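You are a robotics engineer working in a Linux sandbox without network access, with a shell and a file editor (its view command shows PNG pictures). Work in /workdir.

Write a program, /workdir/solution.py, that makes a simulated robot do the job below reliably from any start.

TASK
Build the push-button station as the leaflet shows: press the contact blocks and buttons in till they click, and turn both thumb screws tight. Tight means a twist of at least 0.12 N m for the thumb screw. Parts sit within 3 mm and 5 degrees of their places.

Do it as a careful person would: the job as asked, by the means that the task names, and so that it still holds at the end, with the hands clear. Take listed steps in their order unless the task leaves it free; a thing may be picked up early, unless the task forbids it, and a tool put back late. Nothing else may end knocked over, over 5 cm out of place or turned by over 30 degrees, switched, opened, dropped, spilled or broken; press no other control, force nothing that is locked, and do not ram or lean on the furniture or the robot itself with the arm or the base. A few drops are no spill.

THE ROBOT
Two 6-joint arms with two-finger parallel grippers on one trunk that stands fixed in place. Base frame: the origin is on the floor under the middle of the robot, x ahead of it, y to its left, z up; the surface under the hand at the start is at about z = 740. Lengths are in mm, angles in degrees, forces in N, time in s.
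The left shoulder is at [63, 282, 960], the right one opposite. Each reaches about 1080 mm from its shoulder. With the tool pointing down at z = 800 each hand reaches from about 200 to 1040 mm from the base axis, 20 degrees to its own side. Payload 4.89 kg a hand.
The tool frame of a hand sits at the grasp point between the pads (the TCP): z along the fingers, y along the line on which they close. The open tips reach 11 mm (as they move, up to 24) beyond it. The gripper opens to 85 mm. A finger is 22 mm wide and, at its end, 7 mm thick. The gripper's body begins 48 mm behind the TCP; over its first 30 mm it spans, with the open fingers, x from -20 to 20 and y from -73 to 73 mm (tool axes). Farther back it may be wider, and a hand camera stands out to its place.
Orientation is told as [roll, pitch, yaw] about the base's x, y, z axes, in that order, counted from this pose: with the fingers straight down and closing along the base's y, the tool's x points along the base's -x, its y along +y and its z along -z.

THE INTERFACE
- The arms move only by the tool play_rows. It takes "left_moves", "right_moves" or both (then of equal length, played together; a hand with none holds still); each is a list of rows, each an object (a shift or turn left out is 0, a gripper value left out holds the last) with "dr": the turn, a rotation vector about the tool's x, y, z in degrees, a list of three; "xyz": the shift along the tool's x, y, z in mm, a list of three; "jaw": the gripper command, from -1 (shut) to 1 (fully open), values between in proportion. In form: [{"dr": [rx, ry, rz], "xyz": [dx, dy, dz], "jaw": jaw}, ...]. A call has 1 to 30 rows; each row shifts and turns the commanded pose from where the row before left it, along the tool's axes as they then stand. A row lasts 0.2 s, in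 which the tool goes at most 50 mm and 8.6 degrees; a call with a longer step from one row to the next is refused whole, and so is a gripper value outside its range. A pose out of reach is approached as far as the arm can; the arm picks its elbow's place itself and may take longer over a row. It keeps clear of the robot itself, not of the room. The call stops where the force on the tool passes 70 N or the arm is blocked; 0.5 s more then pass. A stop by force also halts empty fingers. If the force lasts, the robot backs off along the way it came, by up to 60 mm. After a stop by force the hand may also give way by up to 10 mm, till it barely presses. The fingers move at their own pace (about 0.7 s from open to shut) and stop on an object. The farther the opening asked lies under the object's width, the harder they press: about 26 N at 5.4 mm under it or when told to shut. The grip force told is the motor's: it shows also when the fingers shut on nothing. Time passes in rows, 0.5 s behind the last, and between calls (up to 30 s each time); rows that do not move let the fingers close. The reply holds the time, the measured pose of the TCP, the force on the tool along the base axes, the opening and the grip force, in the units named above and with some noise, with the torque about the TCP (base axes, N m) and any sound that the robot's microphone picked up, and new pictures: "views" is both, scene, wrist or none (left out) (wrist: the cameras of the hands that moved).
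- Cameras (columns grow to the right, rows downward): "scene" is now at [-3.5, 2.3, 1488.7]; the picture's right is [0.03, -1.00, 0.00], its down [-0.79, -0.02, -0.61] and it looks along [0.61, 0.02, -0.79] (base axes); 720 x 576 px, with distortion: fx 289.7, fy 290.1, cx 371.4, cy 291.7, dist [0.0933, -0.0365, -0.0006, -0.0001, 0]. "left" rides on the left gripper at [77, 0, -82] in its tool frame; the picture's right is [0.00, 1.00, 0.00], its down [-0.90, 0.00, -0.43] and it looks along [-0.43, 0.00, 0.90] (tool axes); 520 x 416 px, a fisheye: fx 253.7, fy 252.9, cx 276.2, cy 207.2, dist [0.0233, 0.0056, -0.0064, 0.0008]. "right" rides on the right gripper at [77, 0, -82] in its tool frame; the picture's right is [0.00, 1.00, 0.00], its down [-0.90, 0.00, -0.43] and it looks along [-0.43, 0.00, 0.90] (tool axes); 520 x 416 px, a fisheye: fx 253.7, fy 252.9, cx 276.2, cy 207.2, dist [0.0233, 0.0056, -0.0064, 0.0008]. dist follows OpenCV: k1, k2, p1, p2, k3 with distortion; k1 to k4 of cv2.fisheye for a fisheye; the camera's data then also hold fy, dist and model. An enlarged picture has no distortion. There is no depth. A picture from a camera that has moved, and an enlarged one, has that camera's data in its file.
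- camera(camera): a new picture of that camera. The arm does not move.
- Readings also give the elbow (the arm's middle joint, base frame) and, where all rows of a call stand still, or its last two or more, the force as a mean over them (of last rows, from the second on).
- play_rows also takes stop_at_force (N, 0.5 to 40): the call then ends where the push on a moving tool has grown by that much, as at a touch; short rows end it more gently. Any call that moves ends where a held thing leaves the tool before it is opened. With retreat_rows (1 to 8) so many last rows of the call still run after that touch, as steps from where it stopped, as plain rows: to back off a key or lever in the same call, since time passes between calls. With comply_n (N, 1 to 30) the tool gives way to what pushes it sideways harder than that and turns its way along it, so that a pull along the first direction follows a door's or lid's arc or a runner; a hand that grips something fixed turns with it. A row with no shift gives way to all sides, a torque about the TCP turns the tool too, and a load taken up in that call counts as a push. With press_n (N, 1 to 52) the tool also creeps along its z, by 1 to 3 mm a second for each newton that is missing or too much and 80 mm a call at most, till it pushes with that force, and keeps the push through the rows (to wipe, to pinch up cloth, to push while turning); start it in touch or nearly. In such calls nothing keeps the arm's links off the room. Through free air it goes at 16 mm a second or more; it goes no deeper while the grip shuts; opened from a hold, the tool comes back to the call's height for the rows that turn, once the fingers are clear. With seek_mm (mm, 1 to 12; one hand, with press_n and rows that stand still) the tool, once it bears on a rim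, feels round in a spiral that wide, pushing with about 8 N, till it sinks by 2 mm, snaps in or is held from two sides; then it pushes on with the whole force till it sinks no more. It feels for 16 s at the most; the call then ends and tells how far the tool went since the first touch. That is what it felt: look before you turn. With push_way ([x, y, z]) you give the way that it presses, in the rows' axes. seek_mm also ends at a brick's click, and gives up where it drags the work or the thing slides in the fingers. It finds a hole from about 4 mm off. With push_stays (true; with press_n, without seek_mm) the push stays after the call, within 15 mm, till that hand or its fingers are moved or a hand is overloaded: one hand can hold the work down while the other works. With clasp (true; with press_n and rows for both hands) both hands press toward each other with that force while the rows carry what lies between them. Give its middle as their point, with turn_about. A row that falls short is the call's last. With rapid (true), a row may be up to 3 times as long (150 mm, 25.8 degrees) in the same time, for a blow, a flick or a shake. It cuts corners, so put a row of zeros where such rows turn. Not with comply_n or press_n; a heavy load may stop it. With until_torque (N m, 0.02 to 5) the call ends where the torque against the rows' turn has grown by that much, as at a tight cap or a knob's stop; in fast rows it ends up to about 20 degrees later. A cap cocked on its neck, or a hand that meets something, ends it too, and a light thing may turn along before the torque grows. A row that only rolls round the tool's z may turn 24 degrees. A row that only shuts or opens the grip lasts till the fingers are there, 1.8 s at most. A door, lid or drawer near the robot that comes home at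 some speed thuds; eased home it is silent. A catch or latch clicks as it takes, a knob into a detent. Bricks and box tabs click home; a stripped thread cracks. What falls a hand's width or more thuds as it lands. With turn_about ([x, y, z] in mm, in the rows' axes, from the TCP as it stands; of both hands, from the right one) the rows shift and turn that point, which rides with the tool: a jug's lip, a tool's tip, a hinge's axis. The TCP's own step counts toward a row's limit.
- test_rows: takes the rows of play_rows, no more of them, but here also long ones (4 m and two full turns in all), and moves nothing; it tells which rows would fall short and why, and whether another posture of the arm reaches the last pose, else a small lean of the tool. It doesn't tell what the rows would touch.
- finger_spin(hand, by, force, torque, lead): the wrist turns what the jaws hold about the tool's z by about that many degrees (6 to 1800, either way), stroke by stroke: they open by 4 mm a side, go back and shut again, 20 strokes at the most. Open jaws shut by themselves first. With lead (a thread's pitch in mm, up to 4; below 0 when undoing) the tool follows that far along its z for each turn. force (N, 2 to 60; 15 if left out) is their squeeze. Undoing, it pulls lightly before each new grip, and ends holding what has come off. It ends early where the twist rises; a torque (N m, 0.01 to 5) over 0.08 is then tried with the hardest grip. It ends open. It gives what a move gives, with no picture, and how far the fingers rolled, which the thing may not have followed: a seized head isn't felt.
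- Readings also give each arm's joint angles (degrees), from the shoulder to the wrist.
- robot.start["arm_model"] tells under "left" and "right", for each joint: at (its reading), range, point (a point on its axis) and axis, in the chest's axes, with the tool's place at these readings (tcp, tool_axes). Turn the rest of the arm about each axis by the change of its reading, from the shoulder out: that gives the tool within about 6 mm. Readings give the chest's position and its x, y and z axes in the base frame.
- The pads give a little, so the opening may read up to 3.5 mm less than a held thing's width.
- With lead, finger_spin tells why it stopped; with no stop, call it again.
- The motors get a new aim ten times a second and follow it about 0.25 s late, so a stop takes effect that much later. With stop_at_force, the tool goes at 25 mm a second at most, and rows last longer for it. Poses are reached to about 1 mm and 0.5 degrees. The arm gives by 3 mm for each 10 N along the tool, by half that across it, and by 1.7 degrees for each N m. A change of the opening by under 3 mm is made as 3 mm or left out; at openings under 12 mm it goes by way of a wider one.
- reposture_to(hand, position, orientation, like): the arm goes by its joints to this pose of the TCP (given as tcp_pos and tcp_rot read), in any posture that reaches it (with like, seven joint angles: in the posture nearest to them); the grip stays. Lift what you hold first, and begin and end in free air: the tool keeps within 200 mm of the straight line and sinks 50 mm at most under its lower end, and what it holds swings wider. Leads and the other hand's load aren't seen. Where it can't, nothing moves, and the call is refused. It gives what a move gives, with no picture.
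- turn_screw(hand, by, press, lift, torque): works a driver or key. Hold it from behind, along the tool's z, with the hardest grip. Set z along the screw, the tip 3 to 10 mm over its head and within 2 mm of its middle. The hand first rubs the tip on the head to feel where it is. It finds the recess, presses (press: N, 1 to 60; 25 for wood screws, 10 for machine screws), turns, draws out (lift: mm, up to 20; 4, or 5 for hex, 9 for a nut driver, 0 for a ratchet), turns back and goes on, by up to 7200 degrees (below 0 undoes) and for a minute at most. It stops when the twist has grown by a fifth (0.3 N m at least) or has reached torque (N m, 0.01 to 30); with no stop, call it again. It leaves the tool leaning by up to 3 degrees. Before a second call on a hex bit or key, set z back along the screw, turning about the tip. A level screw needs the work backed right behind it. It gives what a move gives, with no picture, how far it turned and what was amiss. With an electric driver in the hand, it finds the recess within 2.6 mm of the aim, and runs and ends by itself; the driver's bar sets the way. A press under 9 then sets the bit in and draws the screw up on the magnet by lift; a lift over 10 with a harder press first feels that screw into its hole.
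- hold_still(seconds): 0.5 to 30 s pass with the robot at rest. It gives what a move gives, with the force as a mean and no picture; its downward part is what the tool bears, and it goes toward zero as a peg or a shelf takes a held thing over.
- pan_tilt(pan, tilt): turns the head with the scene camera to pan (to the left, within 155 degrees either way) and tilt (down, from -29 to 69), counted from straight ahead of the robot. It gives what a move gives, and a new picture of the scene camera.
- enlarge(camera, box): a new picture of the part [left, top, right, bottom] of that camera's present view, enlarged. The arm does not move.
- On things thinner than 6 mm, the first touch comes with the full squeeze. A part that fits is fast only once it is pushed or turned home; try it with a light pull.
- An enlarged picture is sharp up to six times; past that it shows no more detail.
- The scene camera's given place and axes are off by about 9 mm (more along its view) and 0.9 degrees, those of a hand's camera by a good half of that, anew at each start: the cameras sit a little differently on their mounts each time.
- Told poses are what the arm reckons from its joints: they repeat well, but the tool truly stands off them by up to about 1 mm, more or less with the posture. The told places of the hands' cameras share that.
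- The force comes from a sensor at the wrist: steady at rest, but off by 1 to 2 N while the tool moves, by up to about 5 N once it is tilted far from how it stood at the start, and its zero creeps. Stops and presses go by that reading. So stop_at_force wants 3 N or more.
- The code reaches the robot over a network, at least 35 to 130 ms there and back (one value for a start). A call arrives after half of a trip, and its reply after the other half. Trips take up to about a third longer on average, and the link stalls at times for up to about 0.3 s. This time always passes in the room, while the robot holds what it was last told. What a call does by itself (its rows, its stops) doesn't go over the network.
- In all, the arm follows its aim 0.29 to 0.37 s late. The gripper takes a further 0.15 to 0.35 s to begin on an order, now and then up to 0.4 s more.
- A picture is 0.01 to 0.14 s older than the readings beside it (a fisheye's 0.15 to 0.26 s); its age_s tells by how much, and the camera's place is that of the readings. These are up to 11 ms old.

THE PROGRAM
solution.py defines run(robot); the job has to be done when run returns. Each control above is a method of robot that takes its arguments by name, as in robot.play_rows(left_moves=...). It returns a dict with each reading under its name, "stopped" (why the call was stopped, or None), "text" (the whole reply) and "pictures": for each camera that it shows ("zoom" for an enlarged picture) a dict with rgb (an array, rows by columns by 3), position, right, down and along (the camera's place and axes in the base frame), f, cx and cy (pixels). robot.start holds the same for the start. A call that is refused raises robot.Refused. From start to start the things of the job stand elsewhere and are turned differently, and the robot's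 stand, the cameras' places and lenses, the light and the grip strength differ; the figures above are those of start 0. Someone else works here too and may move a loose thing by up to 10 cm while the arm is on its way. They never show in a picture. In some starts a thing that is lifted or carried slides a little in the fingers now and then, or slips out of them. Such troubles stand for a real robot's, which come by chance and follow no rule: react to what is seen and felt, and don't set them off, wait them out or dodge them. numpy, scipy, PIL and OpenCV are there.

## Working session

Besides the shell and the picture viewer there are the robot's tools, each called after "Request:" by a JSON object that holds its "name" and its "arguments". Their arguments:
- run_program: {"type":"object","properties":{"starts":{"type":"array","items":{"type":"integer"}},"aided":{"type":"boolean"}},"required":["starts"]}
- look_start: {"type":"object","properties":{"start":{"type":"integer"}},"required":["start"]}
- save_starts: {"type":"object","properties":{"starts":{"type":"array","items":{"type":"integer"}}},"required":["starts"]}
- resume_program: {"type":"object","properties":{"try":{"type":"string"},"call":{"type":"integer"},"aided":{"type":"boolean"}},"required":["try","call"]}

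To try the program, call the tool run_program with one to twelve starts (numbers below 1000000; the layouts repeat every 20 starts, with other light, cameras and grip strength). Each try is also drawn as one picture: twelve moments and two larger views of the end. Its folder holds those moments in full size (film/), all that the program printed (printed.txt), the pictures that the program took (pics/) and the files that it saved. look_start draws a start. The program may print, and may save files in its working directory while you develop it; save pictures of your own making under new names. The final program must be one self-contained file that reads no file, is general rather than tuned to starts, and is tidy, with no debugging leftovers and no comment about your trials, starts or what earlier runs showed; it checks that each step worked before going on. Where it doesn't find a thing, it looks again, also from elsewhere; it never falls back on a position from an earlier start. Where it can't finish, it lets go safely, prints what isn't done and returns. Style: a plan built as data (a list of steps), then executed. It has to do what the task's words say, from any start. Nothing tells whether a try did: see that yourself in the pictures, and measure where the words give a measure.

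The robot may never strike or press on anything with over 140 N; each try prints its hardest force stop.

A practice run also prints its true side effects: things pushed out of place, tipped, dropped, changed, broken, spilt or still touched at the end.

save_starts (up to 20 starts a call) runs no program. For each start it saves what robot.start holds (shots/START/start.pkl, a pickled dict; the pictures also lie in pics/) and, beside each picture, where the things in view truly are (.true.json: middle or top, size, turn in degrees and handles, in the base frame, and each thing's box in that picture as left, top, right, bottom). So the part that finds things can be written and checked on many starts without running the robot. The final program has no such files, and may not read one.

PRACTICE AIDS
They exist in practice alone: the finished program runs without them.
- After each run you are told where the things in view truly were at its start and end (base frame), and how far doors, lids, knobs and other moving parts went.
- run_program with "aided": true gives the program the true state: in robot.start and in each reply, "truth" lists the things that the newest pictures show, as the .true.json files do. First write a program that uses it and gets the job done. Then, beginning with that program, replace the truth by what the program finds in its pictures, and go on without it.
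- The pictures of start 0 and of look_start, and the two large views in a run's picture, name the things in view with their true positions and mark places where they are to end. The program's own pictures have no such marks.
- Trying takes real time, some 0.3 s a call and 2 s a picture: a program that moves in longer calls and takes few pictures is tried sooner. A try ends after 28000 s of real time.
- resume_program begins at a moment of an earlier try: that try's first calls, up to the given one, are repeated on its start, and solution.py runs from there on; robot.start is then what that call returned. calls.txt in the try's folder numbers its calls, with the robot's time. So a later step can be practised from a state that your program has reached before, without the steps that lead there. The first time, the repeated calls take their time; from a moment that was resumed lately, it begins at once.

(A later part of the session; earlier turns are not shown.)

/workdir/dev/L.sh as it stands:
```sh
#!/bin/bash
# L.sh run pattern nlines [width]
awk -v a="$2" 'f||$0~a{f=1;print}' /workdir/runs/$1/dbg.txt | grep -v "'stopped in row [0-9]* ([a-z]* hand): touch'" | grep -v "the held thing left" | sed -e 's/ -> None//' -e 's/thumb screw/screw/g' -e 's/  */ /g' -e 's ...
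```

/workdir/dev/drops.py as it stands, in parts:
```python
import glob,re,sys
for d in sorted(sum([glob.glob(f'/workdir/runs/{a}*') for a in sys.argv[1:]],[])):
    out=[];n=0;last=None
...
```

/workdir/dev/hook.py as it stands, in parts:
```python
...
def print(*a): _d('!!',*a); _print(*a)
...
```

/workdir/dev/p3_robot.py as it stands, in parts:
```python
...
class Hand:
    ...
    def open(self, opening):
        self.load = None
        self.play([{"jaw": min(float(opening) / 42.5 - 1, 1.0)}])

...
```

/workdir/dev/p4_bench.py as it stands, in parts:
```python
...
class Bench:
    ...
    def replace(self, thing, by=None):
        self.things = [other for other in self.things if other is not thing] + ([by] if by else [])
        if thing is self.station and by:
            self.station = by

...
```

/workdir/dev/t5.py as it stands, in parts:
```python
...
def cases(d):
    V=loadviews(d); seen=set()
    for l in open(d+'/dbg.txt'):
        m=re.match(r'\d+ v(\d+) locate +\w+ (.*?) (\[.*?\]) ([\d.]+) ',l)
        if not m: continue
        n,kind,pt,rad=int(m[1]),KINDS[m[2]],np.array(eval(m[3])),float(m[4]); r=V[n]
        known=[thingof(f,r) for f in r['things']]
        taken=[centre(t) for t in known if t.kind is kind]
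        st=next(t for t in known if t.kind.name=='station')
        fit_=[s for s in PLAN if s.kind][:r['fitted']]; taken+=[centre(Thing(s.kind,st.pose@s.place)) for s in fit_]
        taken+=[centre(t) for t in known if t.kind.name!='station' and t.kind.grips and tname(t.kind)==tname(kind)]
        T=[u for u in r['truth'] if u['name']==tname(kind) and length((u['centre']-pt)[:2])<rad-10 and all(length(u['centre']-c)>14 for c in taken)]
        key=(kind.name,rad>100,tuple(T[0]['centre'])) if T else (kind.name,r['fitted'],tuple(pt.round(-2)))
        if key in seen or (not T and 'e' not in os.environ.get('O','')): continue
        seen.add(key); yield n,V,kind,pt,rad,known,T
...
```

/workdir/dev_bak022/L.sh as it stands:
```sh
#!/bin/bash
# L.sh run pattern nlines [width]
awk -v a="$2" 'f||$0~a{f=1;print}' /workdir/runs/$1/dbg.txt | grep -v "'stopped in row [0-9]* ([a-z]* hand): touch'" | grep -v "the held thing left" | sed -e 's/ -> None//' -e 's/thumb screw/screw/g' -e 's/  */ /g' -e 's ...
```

Request:
{"name": "run_program", "arguments": {"starts": [18,19,1,2,3,6,7,8,9,10,11,16], "aided": true}}

```text
start 18: the program ran to its end; ended at 1309 s after 551 calls; force stops 0; side effects: none; picture: runs/023_start18/film.png
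truly, at the start (base frame, mm): station base middle [422.0, -171.0, 762.0], turned 91.0 degrees; station lid middle [527.0, 28.0, 753.0], turned 173.0 degrees; contact block middle [639.0, 233.0, 747.0], turned -131.0 degrees; push button middle [530.0, -360.0, 756.0], turned -8.0 degrees; contact block middle [734.0, 263.0, 747.0], turned 71.0 degrees; push button middle [527.0, -424.0, 756.0], turned -11.0 degrees; contact block middle [506.0, -71.0, 747.0], turned 173.0 degrees; push button middle [509.0, -212.0, 756.0], turned 3.0 degrees; contact block middle [520.0, 268.0, 747.0], turned 120.0 degrees; mushroom button middle [617.0, -417.0, 762.0], turned 170.0 degrees; thumb screw middle [726.0, 156.0, 759.0], turned 89.0 degrees; thumb screw middle [725.0, 106.0, 759.0], turned 89.0 degrees; sensor box middle [490.0, -618.0, 758.0], turned -90.0 degrees; stick box middle [490.0, -525.0, 754.0], turned -90.0 degrees; wrist camera middle [603.0, -570.0, 758.0], turned -86.0 degrees; screw stand middle [726.0, 131.0, 750.0], turned -91.0 degrees
truly, at the end (base frame, mm): station base middle [420.0, -171.0, 762.0], turned 90.0 degrees; station lid middle [420.0, -163.0, 775.0], turned 90.0 degrees; contact block middle [420.0, -183.0, 758.0], turned 90.0 degrees; push button middle [419.0, -226.0, 791.0], turned -68.0 degrees; contact block middle [420.0, -141.0, 758.0], turned 89.0 degrees; push button middle [420.0, -184.0, 791.0], turned -61.0 degrees; contact block middle [419.0, -225.0, 758.0], turned -90.0 degrees; push button middle [420.0, -142.0, 791.0], turned 27.0 degrees; contact block middle [420.0, -99.0, 758.0], turned 90.0 degrees; mushroom button middle [420.0, -100.0, 796.0], turned 113.0 degrees; thumb screw middle [420.0, -60.0, 787.0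], turned 78.0 degrees; thumb screw middle [419.0, -264.0, 787.0], turned 77.0 degrees
The station is built.

start 19: the program ran to its end; ended at 1045 s after 460 calls; force stops 0; side effects: none; picture: runs/023_start19/film.png
truly, at the start (base frame, mm): station base middle [370.0, -55.0, 762.0], turned -173.0 degrees; station lid middle [512.0, 110.0, 753.0], turned 168.0 degrees; contact block middle [359.0, 36.0, 747.0], turned -15.0 degrees; push button middle [340.0, -243.0, 756.0], turned 55.0 degrees; contact block middle [482.0, 204.0, 747.0], turned 104.0 degrees; push button middle [568.0, -231.0, 756.0], turned 50.0 degrees; contact block middle [443.0, 292.0, 747.0], turned -151.0 degrees; push button middle [492.0, -143.0, 756.0], turned 51.0 degrees; contact block middle [342.0, 161.0, 747.0], turned 152.0 degrees; mushroom button middle [447.0, -215.0, 762.0], turned -140.0 degrees; thumb screw middle [514.0, 310.0, 759.0], turned 93.0 degrees; thumb screw middle [516.0, 260.0, 759.0], turned 93.0 degrees; shipping label middle [513.0, -530.0, 815.0], turned -90.0 degrees; screw stand middle [515.0, 285.0, 750.0], turned -87.0 degrees; label feeder middle [551.0, -530.0, 777.0], turned -90.0 degrees; leaflet middle [763.0, -24.0, 873.0], turned -87.0 degrees
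truly, at the end (base frame, mm): station base middle [371.0, -57.0, 762.0], turned -174.0 degrees; station lid middle [363.0, -58.0, 775.0], turned -174.0 degrees; contact block middle [425.0, -51.0, 758.0], turned 7.0 degrees; push button middle [425.0, -51.0, 791.0], turned 48.0 degrees; contact block middle [383.0, -56.0, 758.0], turned 6.0 degrees; push button middle [383.0, -56.0, 791.0], turned 51.0 degrees; contact block middle [341.0, -60.0, 758.0], turned -174.0 degrees; push button middle [342.0, -61.0, 791.0], turned 46.0 degrees; contact block middle [300.0, -65.0, 758.0], turned 6.0 degrees; mushroom button middle [300.0, -65.0, 796.0], turned -131.0 degrees; thumb screw middle [261.0, -69.0, 787.0], turned 78.0 degrees; thumb screw middle [464.0, -47.0, 787.0], turned 77.0 degrees
The station is built.

start 1: the program ran to its end; ended at 1669 s after 691 calls; force stops 0; side effects: none; picture: runs/023_start1/film.png
truly, at the start (base frame, mm): station base middle [478.0, 136.0, 762.0], turned -160.0 degrees; station lid middle [641.0, -153.0, 753.0], turned -117.0 degrees; contact block middle [489.0, -52.0, 747.0], turned -70.0 degrees; push button middle [409.0, -199.0, 756.0], turned 112.0 degrees; contact block middle [602.0, 319.0, 747.0], turned 107.0 degrees; push button middle [403.0, -106.0, 756.0], turned 141.0 degrees; contact block middle [479.0, 267.0, 747.0], turned 2.0 degrees; push button middle [554.0, 21.0, 756.0], turned -174.0 degrees; contact block middle [435.0, 317.0, 747.0], turned -99.0 degrees; mushroom button middle [503.0, -115.0, 762.0], turned -72.0 degrees; thumb screw middle [713.0, 219.0, 759.0], turned 68.0 degrees; thumb screw middle [694.0, 172.0, 759.0], turned 68.0 degrees; screw stand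 middle [703.0, 196.0, 750.0], turned -112.0 degrees; leaflet middle [864.0, -47.0, 873.0], turned -92.0 degrees; shipping label middle [613.0, -530.0, 815.0], turned -90.0 degrees; label feeder middle [651.0, -530.0, 777.0], turned -90.0 degrees
truly, at the end (base frame, mm): station base middle [474.0, 135.0, 762.0], turned -160.0 degrees; station lid middle [489.0, 69.0, 753.0], turned -161.0 degrees; contact block middle [486.0, 139.0, 758.0], turned -160.0 degrees; push button middle [409.0, -199.0, 756.0], turned 112.0 degrees; contact block middle [446.0, 124.0, 758.0], turned 21.0 degrees; push button middle [403.0, -106.0, 756.0], turned 141.0 degrees; contact block middle [525.0, 153.0, 758.0], turned 21.0 degrees; push button middle [554.0, 21.0, 756.0], turned -174.0 degrees; contact block middle [407.0, 110.0, 758.0], turned -159.0 degrees; mushroom button middle [503.0, -115.0, 762.0], turned -72.0 degrees; thumb screw middle [713.0, 219.0, 759.0], turned 68.0 degrees; thumb screw middle [694.0, 173.0, 759.0], turned 68.0 degrees
Not done: lid, first thumb screw, second thumb screw, green button, blue button, white button, mushroom button

start 2: the program ran to its end; ended at 2148 s after 994 calls; force stops 0; side effects: none; picture: runs/023_start2/film.png
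truly, at the start (base frame, mm): station base middle [525.0, 35.0, 762.0], turned -91.0 degrees; station lid middle [400.0, -60.0, 753.0], turned 115.0 degrees; contact block middle [646.0, 74.0, 747.0], turned -105.0 degrees; push button middle [612.0, -20.0, 756.0], turned 147.0 degrees; contact block middle [540.0, 389.0, 747.0], turned -59.0 degrees; push button middle [491.0, -336.0, 756.0], turned 139.0 degrees; contact block middle [622.0, 150.0, 747.0], turned -65.0 degrees; push button middle [523.0, -258.0, 756.0], turned 81.0 degrees; contact block middle [528.0, 246.0, 747.0], turned -27.0 degrees; mushroom button middle [344.0, -311.0, 762.0], turned -146.0 degrees; thumb screw middle [655.0, 334.0, 759.0], turned 58.0 degrees; thumb screw middle [629.0, 291.0, 759.0], turned 58.0 degrees; screw stand middle [642.0, 313.0, 750.0], turned -122.0 degrees; shipping label middle [613.0, -530.0, 815.0], turned -90.0 degrees; leaflet middle [843.0, -2.0, 873.0], turned -84.0 degrees; label feeder middle [651.0, -530.0, 777.0], turned -90.0 degrees
truly, at the end (base frame, mm): station base middle [514.0, 32.0, 762.0], turned -90.0 degrees; station lid middle [513.0, 24.0, 775.0], turned -90.0 degrees; contact block middle [514.0, 87.0, 758.0], turned 90.0 degrees; push button middle [514.0, 87.0, 791.0], turned 94.0 degrees; contact block middle [514.0, 3.0, 758.0], turned 90.0 degrees; push button middle [513.0, 45.0, 791.0], turned 84.0 degrees; contact block middle [514.0, 45.0, 758.0], turned 90.0 degrees; push button middle [513.0, 3.0, 791.0], turned -167.0 degrees; contact block middle [514.0, -39.0, 758.0], turned 90.0 degrees; mushroom button middle [513.0, -39.0, 796.0], turned 144.0 degrees; thumb screw middle [513.0, -78.0, 787.0], turned 29.0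 degrees; thumb screw middle [514.0, 126.0, 787.0], turned 73.0 degrees
The station is built.

start 3: the program ran to its end; ended at 1285 s after 521 calls; force stops 0; side effects: none; picture: runs/023_start3/film.png
truly, at the start (base frame, mm): station base middle [601.0, -58.0, 762.0], turned -174.0 degrees; station lid middle [642.0, -261.0, 753.0], turned 164.0 degrees; contact block middle [482.0, 332.0, 747.0], turned -107.0 degrees; push button middle [417.0, -201.0, 756.0], turned -40.0 degrees; contact block middle [661.0, 173.0, 747.0], turned 52.0 degrees; push button middle [418.0, -106.0, 756.0], turned 174.0 degrees; contact block middle [482.0, 116.0, 747.0], turned -173.0 degrees; push button middle [431.0, -52.0, 756.0], turned 83.0 degrees; contact block middle [735.0, 93.0, 747.0], turned -104.0 degrees; mushroom button middle [395.0, -394.0, 762.0], turned 27.0 degrees; thumb screw middle [644.0, 95.0, 759.0], turned 119.0 degrees; thumb screw middle [668.0, 51.0, 759.0], turned 119.0 degrees; screw stand middle [656.0, 73.0, 750.0], turned -61.0 degrees; leaflet middle [910.0, -26.0, 873.0], turned -88.0 degrees; shipping label middle [663.0, -630.0, 815.0], turned -90.0 degrees; stick box middle [440.0, -575.0, 754.0], turned -90.0 degrees
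truly, at the end (base frame, mm): station base middle [595.0, -57.0, 762.0], turned -174.0 degrees; station lid middle [594.0, -129.0, 753.0], turned -174.0 degrees; contact block middle [566.0, -60.0, 758.0], turned 6.0 degrees; push button middle [417.0, -201.0, 756.0], turned -40.0 degrees; contact block middle [608.0, -56.0, 758.0], turned 6.0 degrees; push button middle [418.0, -106.0, 756.0], turned 174.0 degrees; contact block middle [649.0, -52.0, 758.0], turned 5.0 degrees; push button middle [431.0, -52.0, 756.0], turned 83.0 degrees; contact block middle [524.0, -64.0, 758.0], turned 6.0 degrees; mushroom button middle [395.0, -394.0, 762.0], turned 27.0 degrees; thumb screw middle [644.0, 95.0, 759.0], turned 119.0 degrees; thumb screw middle [668.0, 51.0, 759.0], turned 119.0 degrees
Not done: lid, first thumb screw, second thumb screw, green button, blue button, white button, mushroom button

start 6: the program ran to its end; ended at 1643 s after 736 calls; force stops 0; side effects: none; picture: runs/023_start6/film.png
truly, at the start (base frame, mm): station base middle [708.0, -278.0, 762.0], turned 174.0 degrees; station lid middle [701.0, -93.0, 753.0], turned 83.0 degrees; contact block middle [548.0, 12.0, 747.0], turned 73.0 degrees; push button middle [465.0, -146.0, 756.0], turned -95.0 degrees; contact block middle [513.0, 271.0, 747.0], turned 109.0 degrees; push button middle [658.0, -366.0, 756.0], turned -116.0 degrees; contact block middle [686.0, 79.0, 747.0], turned 61.0 degrees; push button middle [584.0, -88.0, 756.0], turned -96.0 degrees; contact block middle [590.0, 304.0, 747.0], turned -13.0 degrees; mushroom button middle [544.0, -425.0, 762.0], turned 109.0 degrees; thumb screw middle [724.0, 216.0, 759.0], turned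 91.0 degrees; thumb screw middle [724.0, 166.0, 759.0], turned 91.0 degrees; stick box middle [490.0, -525.0, 754.0], turned -90.0 degrees; sensor box middle [490.0, -618.0, 758.0], turned -90.0 degrees; wrist camera middle [603.0, -570.0, 758.0], turned -86.0 degrees; shipping label middle [713.0, -580.0, 815.0], turned -90.0 degrees
truly, at the end (base frame, mm): station base middle [698.0, -280.0, 762.0], turned 175.0 degrees; station lid middle [690.0, -279.0, 775.0], turned 175.0 degrees; contact block middle [753.0, -285.0, 758.0], turned 175.0 degrees; push button middle [753.0, -285.0, 791.0], turned -100.0 degrees; contact block middle [669.0, -277.0, 758.0], turned 175.0 degrees; push button middle [711.0, -281.0, 791.0], turned 7.0 degrees; contact block middle [711.0, -281.0, 758.0], turned -5.0 degrees; push button middle [669.0, -277.0, 791.0], turned -92.0 degrees; contact block middle [627.0, -273.0, 758.0], turned -5.0 degrees; mushroom button middle [627.0, -273.0, 796.0], turned -69.0 degrees; thumb screw middle [588.0, -269.0, 787.0], turned 69.0 degrees; thumb screw middle [791.0, -288.0, 787.0], turned 80.0 degrees
The station is built.

start 7: the program ran to its end; ended at 2114 s after 968 calls; force stops 0; side effects: none; picture: runs/023_start7/film.png
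truly, at the start (base frame, mm): station base middle [430.0, 265.0, 762.0], turned -107.0 degrees; station lid middle [621.0, 68.0, 753.0], turned -85.0 degrees; contact block middle [703.0, 316.0, 747.0], turned 73.0 degrees; push button middle [534.0, -379.0, 756.0], turned 22.0 degrees; contact block middle [619.0, 285.0, 747.0], turned 82.0 degrees; push button middle [419.0, -51.0, 756.0], turned -8.0 degrees; contact block middle [296.0, 44.0, 747.0], turned 131.0 degrees; push button middle [303.0, 177.0, 756.0], turned 52.0 degrees; contact block middle [318.0, 237.0, 747.0], turned 94.0 degrees; mushroom button middle [456.0, -132.0, 762.0], turned -128.0 degrees; thumb screw middle [555.0, 338.0, 759.0], turned 86.0 degrees; thumb screw middle [552.0, 288.0, 759.0], turned 86.0 degrees; screw stand middle [554.0, 313.0, 750.0], turned -94.0 degrees; leaflet middle [800.0, -1.0, 873.0], turned -90.0 degrees; shipping label middle [563.0, -530.0, 815.0], turned -90.0 degrees; label feeder middle [601.0, -530.0, 777.0], turned -90.0 degrees
truly, at the end (base frame, mm): station base middle [424.0, 264.0, 762.0], turned -108.0 degrees; station lid middle [422.0, 256.0, 775.0], turned -108.0 degrees; contact block middle [415.0, 236.0, 758.0], turned 72.0 degrees; push button middle [441.0, 316.0, 791.0], turned 92.0 degrees; contact block middle [441.0, 316.0, 758.0], turned 72.0 degrees; push button middle [428.0, 276.0, 791.0], turned 65.0 degrees; contact block middle [428.0, 276.0, 758.0], turned 72.0 degrees; push button middle [415.0, 236.0, 791.0], turned 118.0 degrees; contact block middle [402.0, 196.0, 758.0], turned 72.0 degrees; mushroom button middle [402.0, 196.0, 796.0], turned -119.0 degrees; thumb screw middle [390.0, 159.0, 787.0], turned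 37.0 degrees; thumb screw middle [453.0, 353.0, 787.0], turned 141.0 degrees
The station is built.

start 8: the program ran to its end; ended at 1459 s after 591 calls; force stops 0; side effects: none; picture: runs/023_start8/film.png
truly, at the start (base frame, mm): station base middle [447.0, 61.0, 762.0], turned 85.0 degrees; station lid middle [565.0, -8.0, 753.0], turned 91.0 degrees; contact block middle [648.0, 169.0, 747.0], turned -44.0 degrees; push button middle [373.0, -248.0, 756.0], turned -46.0 degrees; contact block middle [498.0, 366.0, 747.0], turned -75.0 degrees; push button middle [534.0, -382.0, 756.0], turned -82.0 degrees; contact block middle [326.0, 192.0, 747.0], turned 0.0 degrees; push button middle [328.0, -65.0, 756.0], turned -38.0 degrees; contact block middle [597.0, 241.0, 747.0], turned -134.0 degrees; mushroom button middle [574.0, -290.0, 762.0], turned -68.0 degrees; thumb screw middle [525.0, 294.0, 759.0], turned 71.0 degrees; thumb screw middle [509.0, 246.0, 759.0], turned 71.0 degrees; shipping label middle [563.0, -580.0, 815.0], turned -90.0 degrees; label feeder middle [601.0, -580.0, 777.0], turned -90.0 degrees; leaflet middle [803.0, 49.0, 873.0], turned -89.0 degrees; screw stand middle [517.0, 270.0, 750.0], turned -109.0 degrees
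truly, at the end (base frame, mm): station base middle [446.0, 57.0, 762.0], turned 83.0 degrees; station lid middle [518.0, 61.0, 753.0], turned 86.0 degrees; contact block middle [449.0, 86.0, 758.0], turned 83.0 degrees; push button middle [373.0, -248.0, 756.0], turned -46.0 degrees; contact block middle [444.0, 44.0, 758.0], turned 83.0 degrees; push button middle [534.0, -382.0, 756.0], turned -82.0 degrees; contact block middle [439.0, 3.0, 758.0], turned 82.0 degrees; push button middle [328.0, -65.0, 756.0], turned -38.0 degrees; contact block middle [455.0, 128.0, 758.0], turned 83.0 degrees; mushroom button middle [574.0, -290.0, 762.0], turned -68.0 degrees; thumb screw middle [525.0, 294.0, 759.0], turned 71.0 degrees; thumb screw middle [509.0, 246.0, 759.0], turned 71.0 degrees
Not done: lid, first thumb screw, second thumb screw, green button, blue button, white button, mushroom button

start 9: the program ran to its end; ended at 977 s after 396 calls; force stops 0; side effects: none; picture: runs/023_start9/film.png
truly, at the start (base frame, mm): station base middle [437.0, -8.0, 762.0], turned -80.0 degrees; station lid middle [629.0, 99.0, 753.0], turned 78.0 degrees; contact block middle [533.0, 185.0, 747.0], turned -56.0 degrees; push button middle [525.0, -16.0, 756.0], turned 131.0 degrees; contact block middle [541.0, 54.0, 747.0], turned 95.0 degrees; push button middle [621.0, -98.0, 756.0], turned -50.0 degrees; contact block middle [468.0, 296.0, 747.0], turned -161.0 degrees; push button middle [365.0, -302.0, 756.0], turned -111.0 degrees; contact block middle [391.0, 269.0, 747.0], turned 90.0 degrees; mushroom button middle [433.0, -209.0, 762.0], turned 147.0 degrees; thumb screw middle [525.0, 317.0, 759.0], turned 93.0 degrees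; thumb screw middle [527.0, 267.0, 759.0], turned 93.0 degrees; leaflet middle [840.0, 171.0, 873.0], turned -98.0 degrees; shipping label middle [613.0, -480.0, 815.0], turned -90.0 degrees; screw stand middle [526.0, 292.0, 750.0], turned -87.0 degrees; label feeder middle [651.0, -480.0, 777.0], turned -90.0 degrees
truly, at the end (base frame, mm): station base middle [434.0, -6.0, 762.0], turned -80.0 degrees; station lid middle [435.0, -14.0, 775.0], turned -80.0 degrees; contact block middle [432.0, 6.0, 758.0], turned 100.0 degrees; push button middle [424.0, 48.0, 791.0], turned 85.0 degrees; contact block middle [424.0, 48.0, 758.0], turned 102.0 degrees; push button middle [431.0, 6.0, 791.0], turned 7.0 degrees; contact block middle [439.0, -35.0, 758.0], turned 100.0 degrees; push button middle [439.0, -35.0, 791.0], turned -168.0 degrees; contact block middle [447.0, -76.0, 758.0], turned 100.0 degrees; mushroom button middle [447.0, -76.0, 796.0], turned -146.0 degrees; thumb screw middle [454.0, -114.0, 787.0], turned 80.0 degrees; thumb screw middle [417.0, 86.0, 787.0], turned 81.0 degrees
The station is built.

start 10: the program ran to its end; ended at 1268 s after 541 calls; force stops 0; side effects: none; picture: runs/023_start10/film.png
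truly, at the start (base frame, mm): station base middle [351.0, -14.0, 762.0], turned -87.0 degrees; station lid middle [599.0, 8.0, 753.0], turned 74.0 degrees; contact block middle [438.0, 270.0, 747.0], turned -151.0 degrees; push button middle [495.0, -241.0, 756.0], turned -7.0 degrees; contact block middle [746.0, 320.0, 747.0], turned -75.0 degrees; push button middle [467.0, -118.0, 756.0], turned -108.0 degrees; contact block middle [420.0, 169.0, 747.0], turned 133.0 degrees; push button middle [619.0, -223.0, 756.0], turned -125.0 degrees; contact block middle [571.0, 376.0, 747.0], turned 74.0 degrees; mushroom button middle [449.0, 3.0, 762.0], turned -30.0 degrees; thumb screw middle [533.0, 257.0, 759.0], turned 113.0 degrees; thumb screw middle [553.0, 211.0, 759.0], turned 113.0 degrees; screw stand middle [543.0, 234.0, 750.0], turned -67.0 degrees; leaflet middle [813.0, 57.0, 873.0], turned -85.0 degrees; shipping label middle [613.0, -580.0, 815.0], turned -90.0 degrees; label feeder middle [651.0, -580.0, 777.0], turned -90.0 degrees
truly, at the end (base frame, mm): station base middle [350.0, -17.0, 762.0], turned -87.0 degrees; station lid middle [350.0, -26.0, 775.0], turned -87.0 degrees; contact block middle [349.0, -5.0, 758.0], turned 93.0 degrees; push button middle [347.0, 37.0, 791.0], turned -73.0 degrees; contact block middle [351.0, -47.0, 758.0], turned -87.0 degrees; push button middle [349.0, -5.0, 791.0], turned -63.0 degrees; contact block middle [347.0, 37.0, 758.0], turned 93.0 degrees; push button middle [351.0, -47.0, 791.0], turned -61.0 degrees; contact block middle [353.0, -89.0, 758.0], turned -87.0 degrees; mushroom button middle [353.0, -89.0, 796.0], turned 33.0 degrees; thumb screw middle [355.0, -128.0, 787.0], turned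 92.0 degrees; thumb screw middle [346.0, 76.0, 787.0], turned 111.0 degrees
The station is built.

start 11: the program ran to its end; ended at 1606 s after 697 calls; force stops 0; side effects: none; picture: runs/023_start11/film.png
truly, at the start (base frame, mm): station base middle [448.0, 86.0, 762.0], turned -85.0 degrees; station lid middle [656.0, -83.0, 753.0], turned -72.0 degrees; contact block middle [506.0, 265.0, 747.0], turned -168.0 degrees; push button middle [543.0, -70.0, 756.0], turned 147.0 degrees; contact block middle [602.0, 91.0, 747.0], turned -86.0 degrees; push button middle [392.0, -132.0, 756.0], turned -43.0 degrees; contact block middle [450.0, 335.0, 747.0], turned -97.0 degrees; push button middle [394.0, -372.0, 756.0], turned 120.0 degrees; contact block middle [648.0, 245.0, 747.0], turned -94.0 degrees; mushroom button middle [409.0, -264.0, 762.0], turned -121.0 degrees; thumb screw middle [638.0, 350.0, 759.0], turned 114.0 degrees; thumb screw middle [659.0, 304.0, 759.0], turned 114.0 degrees; screw stand middle [648.0, 327.0, 750.0], turned -66.0 degrees; shipping label middle [663.0, -530.0, 815.0], turned -90.0 degrees; stick box middle [440.0, -475.0, 754.0], turned -90.0 degrees; wrist camera middle [553.0, -520.0, 758.0], turned -86.0 degrees
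truly, at the end (base frame, mm): station base middle [448.0, 75.0, 762.0], turned -84.0 degrees; station lid middle [449.0, 66.0, 775.0], turned -84.0 degrees; contact block middle [447.0, 87.0, 758.0], turned -84.0 degrees; push button middle [442.0, 129.0, 791.0], turned 103.0 degrees; contact block middle [442.0, 129.0, 758.0], turned 97.0 degrees; push button middle [446.0, 87.0, 791.0], turned -87.0 degrees; contact block middle [451.0, 45.0, 758.0], turned -83.0 degrees; push button middle [451.0, 45.0, 791.0], turned 71.0 degrees; contact block middle [456.0, 4.0, 758.0], turned 97.0 degrees; mushroom button middle [455.0, 3.0, 796.0], turned -46.0 degrees; thumb screw middle [460.0, -35.0, 787.0], turned 91.0 degrees; thumb screw middle [438.0, 168.0, 787.0], turned 93.0 degrees
The station is built.

start 16: the program ran to its end; ended at 1230 s after 530 calls; force stops 0; side effects: none; picture: runs/023_start16/film.png
truly, at the start (base frame, mm): station base middle [514.0, 26.0, 762.0], turned -88.0 degrees; station lid middle [656.0, -8.0, 753.0], turned -98.0 degrees; contact block middle [675.0, 251.0, 747.0], turned -117.0 degrees; push button middle [511.0, -367.0, 756.0], turned 117.0 degrees; contact block middle [607.0, 197.0, 747.0], turned -174.0 degrees; push button middle [604.0, -260.0, 756.0], turned 123.0 degrees; contact block middle [401.0, 235.0, 747.0], turned -60.0 degrees; push button middle [430.0, 55.0, 756.0], turned 43.0 degrees; contact block middle [375.0, 110.0, 747.0], turned -91.0 degrees; mushroom button middle [391.0, -135.0, 762.0], turned -77.0 degrees; thumb screw middle [516.0, 255.0, 759.0], turned 98.0 degrees; thumb screw middle [522.0, 205.0, 759.0], turned 98.0 degrees; screw stand middle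 [519.0, 230.0, 750.0], turned -82.0 degrees; shipping label middle [613.0, -530.0, 815.0], turned -90.0 degrees; label feeder middle [651.0, -530.0, 777.0], turned -90.0 degrees; wrist camera middle [503.0, -520.0, 758.0], turned -86.0 degrees
truly, at the end (base frame, mm): station base middle [512.0, 24.0, 762.0], turned -89.0 degrees; station lid middle [512.0, 15.0, 775.0], turned -89.0 degrees; contact block middle [513.0, -6.0, 758.0], turned 91.0 degrees; push button middle [511.0, 78.0, 791.0], turned 66.0 degrees; contact block middle [511.0, 78.0, 758.0], turned 91.0 degrees; push button middle [512.0, 36.0, 791.0], turned 91.0 degrees; contact block middle [512.0, 36.0, 758.0], turned 92.0 degrees; push button middle [513.0, -6.0, 791.0], turned 97.0 degrees; contact block middle [514.0, -48.0, 758.0], turned 91.0 degrees; mushroom button middle [514.0, -48.0, 796.0], turned -24.0 degrees; thumb screw middle [515.0, -87.0, 787.0], turned 79.0 degrees; thumb screw middle [510.0, 117.0, 787.0], turned 92.0 degrees
The station is built.
```

```bash
cd /workdir; cat > dev/S.py <<'E'
# compact list of setbacks: S.py run-prefix
import sys,glob,re,itertools
for d in sorted(sum([glob.glob(f'/workdir/runs/{a}*') for a in sys.argv[1:]],[])):
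    ev=[]
    for l in open(d+'/dbg.txt'):
        m=re.match(r'\d+ v(\d*) (!!|PRACTICE DROP) (.*)',l)
        if not m: continue
        t=m[3].replace('thumb screw','screw').replace(' contact block','').replace(' button','').replace('the ','')
        if m[2]!='!!': ev.append((m[1],'D')); continue
        t=re.sub(r': .* slipped out of (\w)\w+ hand',r' slip\1',t)
        ev.append((m[1],t[:75]))
    out=[]
    for k,g in itertools.groupby(ev,key=lambda e:e[1]):
        g=list(g); out.append('D' if k=='D' else f"v{g[0][0]} {k}"+(f" x{len(g)}" if len(g)>1 else '')+';')
    print(d.split('/')[-1],' '.join(out))
E
python3 dev/S.py 023
```

```text
023_start1 D v21 third green slipr; v29 third green: green block has been moved; D v43 red slipr; D v52 red slipr; D v66 lid slipr; v74 lid: fingers met something beside lid x11; v154 Not done: lid, first screw, second screw, green, blue, white, mushroom;
023_start10 D v20 third green slipl; v33 red slipl; D v41 red slipl; v51 red: red block did not go in; D v78 blue slipr; D v92 mushroom slipl; v98 The station is built.;
023_start11 D v16 second green slipr; D v30 third green slipr; D v38 third green slipl; D v46 third green slipl; v93 mushroom slipr; D v102 mushroom slipl; D v111 mushroom slipl; v121 The station is built.;
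023_start16 v20 third green: green block has been moved; D v34 red slipr; D v67 blue slipr; v90 The station is built.;
023_start18 D v16 second green slipr; v39 lid slipl; D v47 lid slipl; v80 white slipr; v93 The station is built.;
023_start19 D v21 third green slipr; D v61 blue slipr; v75 The station is built.;
023_start2 D v10 first green slipl; D v29 third green slipr; D v38 third green slipl; D v47 third green slipl; D v55 third green slipr x2; D v72 third green slipl; D v81 third green slipl; D v90 third green slipl; D v99 third green slipl; v113 red slipr; v126 lid slipr; D v156 blue slipr; D v165 white slipr; v179 The station is built.;
023_start3 D v30 lid slipr; v38 lid: lid has been moved; D v47 lid slipr; v55 lid: fingers met something beside lid x9; v119 Not done: lid, first screw, second screw, green, blue, white, mushroom;
023_start6 v16 second green slipr; v29 third green slipl; v39 third green: green block did not go in x3; D v53 red slipl; D v62 red slipr; D v97 blue slipr; D v113 mushroom slipr; v128 The station is built.;
023_start7 v10 first green: green block has been moved; D v19 first green slipr; D v33 second green slipl; D v46 third green slipl; D v54 third green slipr; D v67 red slipl; D v76 red slipr; D v84 red slipl; D v97 lid slipl x3; v127 first screw: screw did not go in; v133 second screw: screw is not where it was seen; v142 second screw: screw did not go in; D v162 mushroom slipr; v171 mushroom: mushroom did not go in x3; v182 The station is built.;
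023_start8 D v16 second green slipr; D v45 lid slipr; v53 lid: fingers met something beside lid x11; v133 Not done: lid, first screw, second screw, green, blue, white, mushroom;
023_start9 v60 The station is built.;
```

```bash
cd /workdir; dev/L.sh 023_start6 'v29 !!' 40 190; echo -----; dev/L.sh 023_start7 'v162 !!' 32 190
```

```text
317 v29 !! third green contact block: the green block slipped out of the left hand
323 v30 survey <green block t90 [562.7,199.6,747.0] y-109.3 s0.81> clutter 192 
341 v33 locate right green block [700.2,-276.7,751.0] 150 [[679.3,-274.8,744.0]/[0.0,0.0,174.8]] (12.5s)
376 v36 locate left green block [562.7,199.6,747.0] 48.50 -> <green block t90 [561.3,198.5,747.0] y-107.7 s0.98> true contact block err[-0.1,0.1,0.0] tilt 90 (8.4s)
391 v37 feel -> 0.39 [ 0.2 -0.2 0.2] 
393 v37 take left green block pass32 32.0 mid[0.1,0.0,19.7] pitch-90.0 lean0 
394 v37 feel -> 0.29 [ 0. -0.1 -0.3] 
398 v38 check_load left mid[-0.5,0.1,20.1] pitch-90.9 s0.57 err[0.3,-0.2,0.9] truetilt 45 vs 46 
409 v38 feel -> 0.55 [ 0.2 -0.3 -0.4] 
410 v38 take right green block fit14 13.9 mid[0.4,0.0,24.7] pitch-0.3 lean46 
425 v39 check_load right mid[0.4,0.0,24.7] pitch-0.3 s0.55 err[0.9,-0.6,-3.3] truetilt 3 vs 0 
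425 v39 sight_station right -> [694.8,-278.0,739.9]/[0.0,0.0,174.6] s0.83 
432 v39 feel -> 9.01 [-0.2 0.3 9. ] 
432 v39 !! third green contact block: the green block did not go in
436 v40 measure right <station t0 [694.8,-278.0,751.0] y174.6 s0.00> 110 -> <station t0 [694.7,-277.6,751.0] y174.6 s0.77> (2.0s)
441 v41 check_load right mid[1.4,0.4,25.2] pitch-0.8 s0.52 err[2.0,0.3,-2.7] truetilt 2 vs 1 
441 v41 sight_station right -> [694.9,-277.8,740.1]/[0.0,0.0,174.6] s0.83 
446 v41 feel -> 9.44 [0.3 0.2 9.4] 
446 v41 !! third green contact block: the green block did not go in
451 v42 measure right <station t0 [694.9,-277.8,751.0] y174.6 s0.00> 110 -> <station t0 [694.5,-277.8,751.0] y174.5 s0.77> (2.1s)
456 v43 check_load right mid[1.9,0.5,26.2] pitch-1.2 s0.51 err[2.3,0.3,-2.4] truetilt 3 vs 1 
456 v43 sight_station right -> [694.9,-278.0,740.0]/[0.0,0.0,174.6] s0.85 
461 v43 feel -> 9.15 [0.2 0. 9.1] 
461 v43 !! third green contact block: the green block did not go in
466 v44 measure right <station t0 [694.9,-278.0,751.0] y174.6 s0.00> 110 -> <station t0 [694.3,-277.7,751.0] y174.4 s0.83> (2.7s)
478 v44 feel -> 4.02 [ 0.5 -0. 4. ] 
481 v44 set_down right 
485 v45 survey <green block t90 [598.9,-0.7,756.0] y90.2 s0.89> <station t0 [694.3,-277.7,751.0] y174.4 s0.83> clutter 176 
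502 v48 locate left green block [598.9,-0.7,756.0] 48.50 -> <green block t0 [601.9,-0.6,752.5] y90.3 s0.87> true contact block err[0.9,0.4,0.0] tilt 0 (6.5s)
524 v49 feel -> 0.76 [-0.3 0.6 0.3] 
525 v49 take right green block fit14 13.9 mid[-0.3,0.0,25.2] pitch0.2 lean0 
527 v49 feel -> 0.73 [-0.3 -0.4 -0.6] 
533 v50 check_load right mid[-0.3,0.5,25.6] pitch0.2 s0.71 err[-0.9,0.7,0.4] truetilt 0 vs 0 
533 v50 sight_station right -> [693.8,-277.3,740.0]/[0.0,0.0,174.5] s0.83 
540 v50 feel -> 2.87 [0.1 0.2 2.9] 
542 v50 play_rows {'heard': 'snap'}
542 v50 press right 19 [ 673.4 -275.6 781.8] 
546 v50 carry_out third green contact block -> True (40.6s)
550 v51 survey <station t0 [693.8,-277.3,751.0] y174.5 s0.00> clutter 200 
554 v52 measure left <red block t90 [590.5,306.5,747.0] y-12.4 s0.88> -> <red block t90 [589.2,305.1,747.0] y-12.6 s0.88> 
-----
1876 v162 !! mushroom button: the mushroom button slipped out of the right hand
1876 v162 DROP at [400.2,310.5,1279.9] [405.8,195.8,874.4]
1881 v163 survey <mushroom button t0 [435.0,196.5,776.0] y0.0 s0.93> <station t0 [425.4,254.9,775.0] y-107.7 s0.00> clutter 1692 
1896 v166 locate left mushroom button [425.4,254.9,775.0] 150 [[406.3,194.9,774.0]/[-0.0,-0.0,-107.7]] -> <mushroom button t18 [407.6,182.8,814.0] y107.9 s0.86> true mushroom button err[-0.7
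1918 v169 locate left mushroom button [407.6,182.8,814.0] 55.00 -> <mushroom button t21 [406.9,184.1,815.7] y-121.2 s0.83> true mushroom button err[3.4,-1.1,-1.4] tilt 21 (7.1s)
1934 v170 feel -> 0.82 [-0.5 0.5 0.3] 
1936 v170 take left mushroom button fit39.5 40.1 mid[-0.2,0.0,15.0] pitch-0.0 lean21 
1937 v170 feel -> 0.58 [ 0.2 0.3 -0.4] 
1941 v171 check_load left mid[-0.6,-0.0,17.5] pitch19.1 s0.81 err[-4.9,2.7,3.3] truetilt 16 vs 19 
1941 v171 sight_station left -> [424.0,254.7,740.1]/[-0.0,-0.0,-107.0] s0.66 
1948 v171 feel -> 11.23 [-0.2 -0.2 11.2] 
1966 v171 play_rows {'the left tool went since the first touch': [1.5,-1.4,-0.9]}
1966 v171 press left 7 [403.8 188.7 835.2] 
1966 v171 !! mushroom button: the mushroom button did not go in
1970 v172 measure left <station t0 [424.0,254.7,775.0] y-107.0 s0.00> 110 -> <station t0 [423.6,255.1,775.0] y-107.1 s0.69> (2.9s)
1976 v173 check_load left mid[0.1,0.1,14.8] pitch19.4 s0.87 err[-3.1,2.5,0.3] truetilt 18 vs 1 
1976 v173 sight_station left -> [423.5,255.1,740.1]/[-0.0,-0.0,-107.0] s0.79 
1983 v173 feel -> 13.91 [-0.1 -0.2 13.9] 
1999 v173 play_rows {'stopped': 'stopped in row 2 (left hand): it sank and bears again,or is held from two sides','the left tool went since the first touch': [5.2,-6.1,-6.4]}
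1999 v173 press left 7 [407.5 184.7 829.3] 
1999 v173 !! mushroom button: the mushroom button did not go in
2004 v174 measure left <station t0 [423.5,255.1,775.0] y-107.0 s0.00> 110 -> <station t0 [423.0,254.6,775.0] y-107.2 s0.65> (3.5s)
2011 v175 check_load left mid[-0.0,-0.0,14.2] pitch19.4 s0.90 err[-1.5,2.0,0.9] truetilt 16 vs 0 
2011 v175 sight_station left -> [422.9,254.9,739.9]/[-0.0,-0.0,-107.2] s0.77 
2018 v175 feel -> 14.51 [ 0.3 0.3 14.5] 
2034 v175 play_rows {'stopped': 'stopped in row 2 (left hand): it sank and bears again,or is held from two sides','the left tool went since the first touch': [5.3,0.0,-6.5]}
2034 v175 press left 7 [408.5 190.4 829.2] 
2034 v175 !! mushroom button: the mushroom button did not go in
2038 v176 measure left <station t0 [422.9,254.9,775.0] y-107.2 s0.00> 110 -> <station t0 [420.5,255.1,775.0] y-108.2 s0.62> (3.0s)
2049 v176 feel -> 1.04 [0.2 0.4 0.9] 
2053 v176 set_down left 
2058 v177 survey <mushroom button t0 [592.9,127.5,776.0] y1.2 s0.92> <station t0 [420.5,255.1,775.0] y-108.2 s0.62> clutter 1700 
```

```bash
cd /workdir; dev/L.sh 023_start8 'v45 PRACT' 16 170; grep -n "pan_tilt\|enlarge" runs/023_start8/calls.txt | sed -n '56,66p' | cut -c1-150; sed -n 1,3p runs/023_start8/calls.txt | cut -c1-200
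```

```text
530 v45 PRACTICE DROP lid fit [466. 63. 820.]
532 v45 !! lid: the lid slipped out of the right hand
538 v46 survey <lid t0 [517.4,61.6,753.0] y85.6 s0.70> <station t0 [447.4,64.8,751.0] y83.2 s0.00> clutter 196 (2.1s)
555 v49 locate left lid [447.4,64.8,751.0] 150 [[447.4,64.8,762.0]/[0.0,0.0,83.2]] -> <lid t0 [517.3,60.2,753.0] y85.1 s0.77> true station lid err[-0.7,-0.8,-2.0] tilt 0 
588 v52 locate left lid [517.3,60.2,753.0] 150.00 -> <lid t0 [517.1,61.0,753.0] y85.1 s0.89> true station lid err[-0.9,-0.0,-2.0] tilt 0 (16.4s)
611 v53 feel -> 5.75 [ 0.3 -0.3 5.7] 
611 v53 !! lid: the fingers met something beside the lid
617 v54 survey <lid t0 [517.4,61.5,753.0] y85.6 s0.70> clutter 196 (1.8s)
634 v57 locate left lid [447.4,64.8,751.0] 150 [[447.4,64.8,762.0]/[0.0,0.0,83.2]] -> <lid t0 [517.1,60.4,753.0] y85.1 s0.78> true station lid err[-0.9,-0.6,-2.0] tilt 0 
670 v60 locate left lid [517.1,60.4,753.0] 150.00 -> <lid t0 [517.1,60.9,753.0] y85.1 s0.89> true station lid err[-0.9,-0.1,-2.0] tilt 0 (18.4s)
696 v61 feel -> 5.85 [ 0.1 -0.5 5.8] 
696 v61 !! lid: the fingers met something beside the lid
702 v62 survey <lid t0 [517.5,61.5,753.0] y85.6 s0.70> clutter 200 (2.4s)
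719 v65 locate left lid [447.4,64.8,751.0] 150 [[447.4,64.8,762.0]/[0.0,0.0,83.2]] -> <lid t0 [517.2,60.2,753.0] y85.2 s0.78> true station lid err[-0.8,-0.8,-2.0] tilt 0 
755 v68 locate left lid [517.2,60.2,753.0] 150.00 -> <lid t0 [517.2,61.0,753.0] y85.1 s0.90> true station lid err[-0.8,-0.0,-2.0] tilt 0 (16.0s)
781 v69 feel -> 5.86 [ 0.3 -0.5 5.8] 
267:267 527.6 s enlarge
272:272 537.9 s enlarge
273:273 537.9 s enlarge
276:276 544.4 s enlarge
279:279 548.5 s enlarge
282:282 554.9 s enlarge
285:285 574.5 s enlarge
288:288 580.1 s enlarge
292:292 588.0 s enlarge
295:295 606.8 s enlarge
300:300 617.1 s enlarge
1 1.1 s pan_tilt
2 4.2 s play_rows
3 7.6 s play_rows
```

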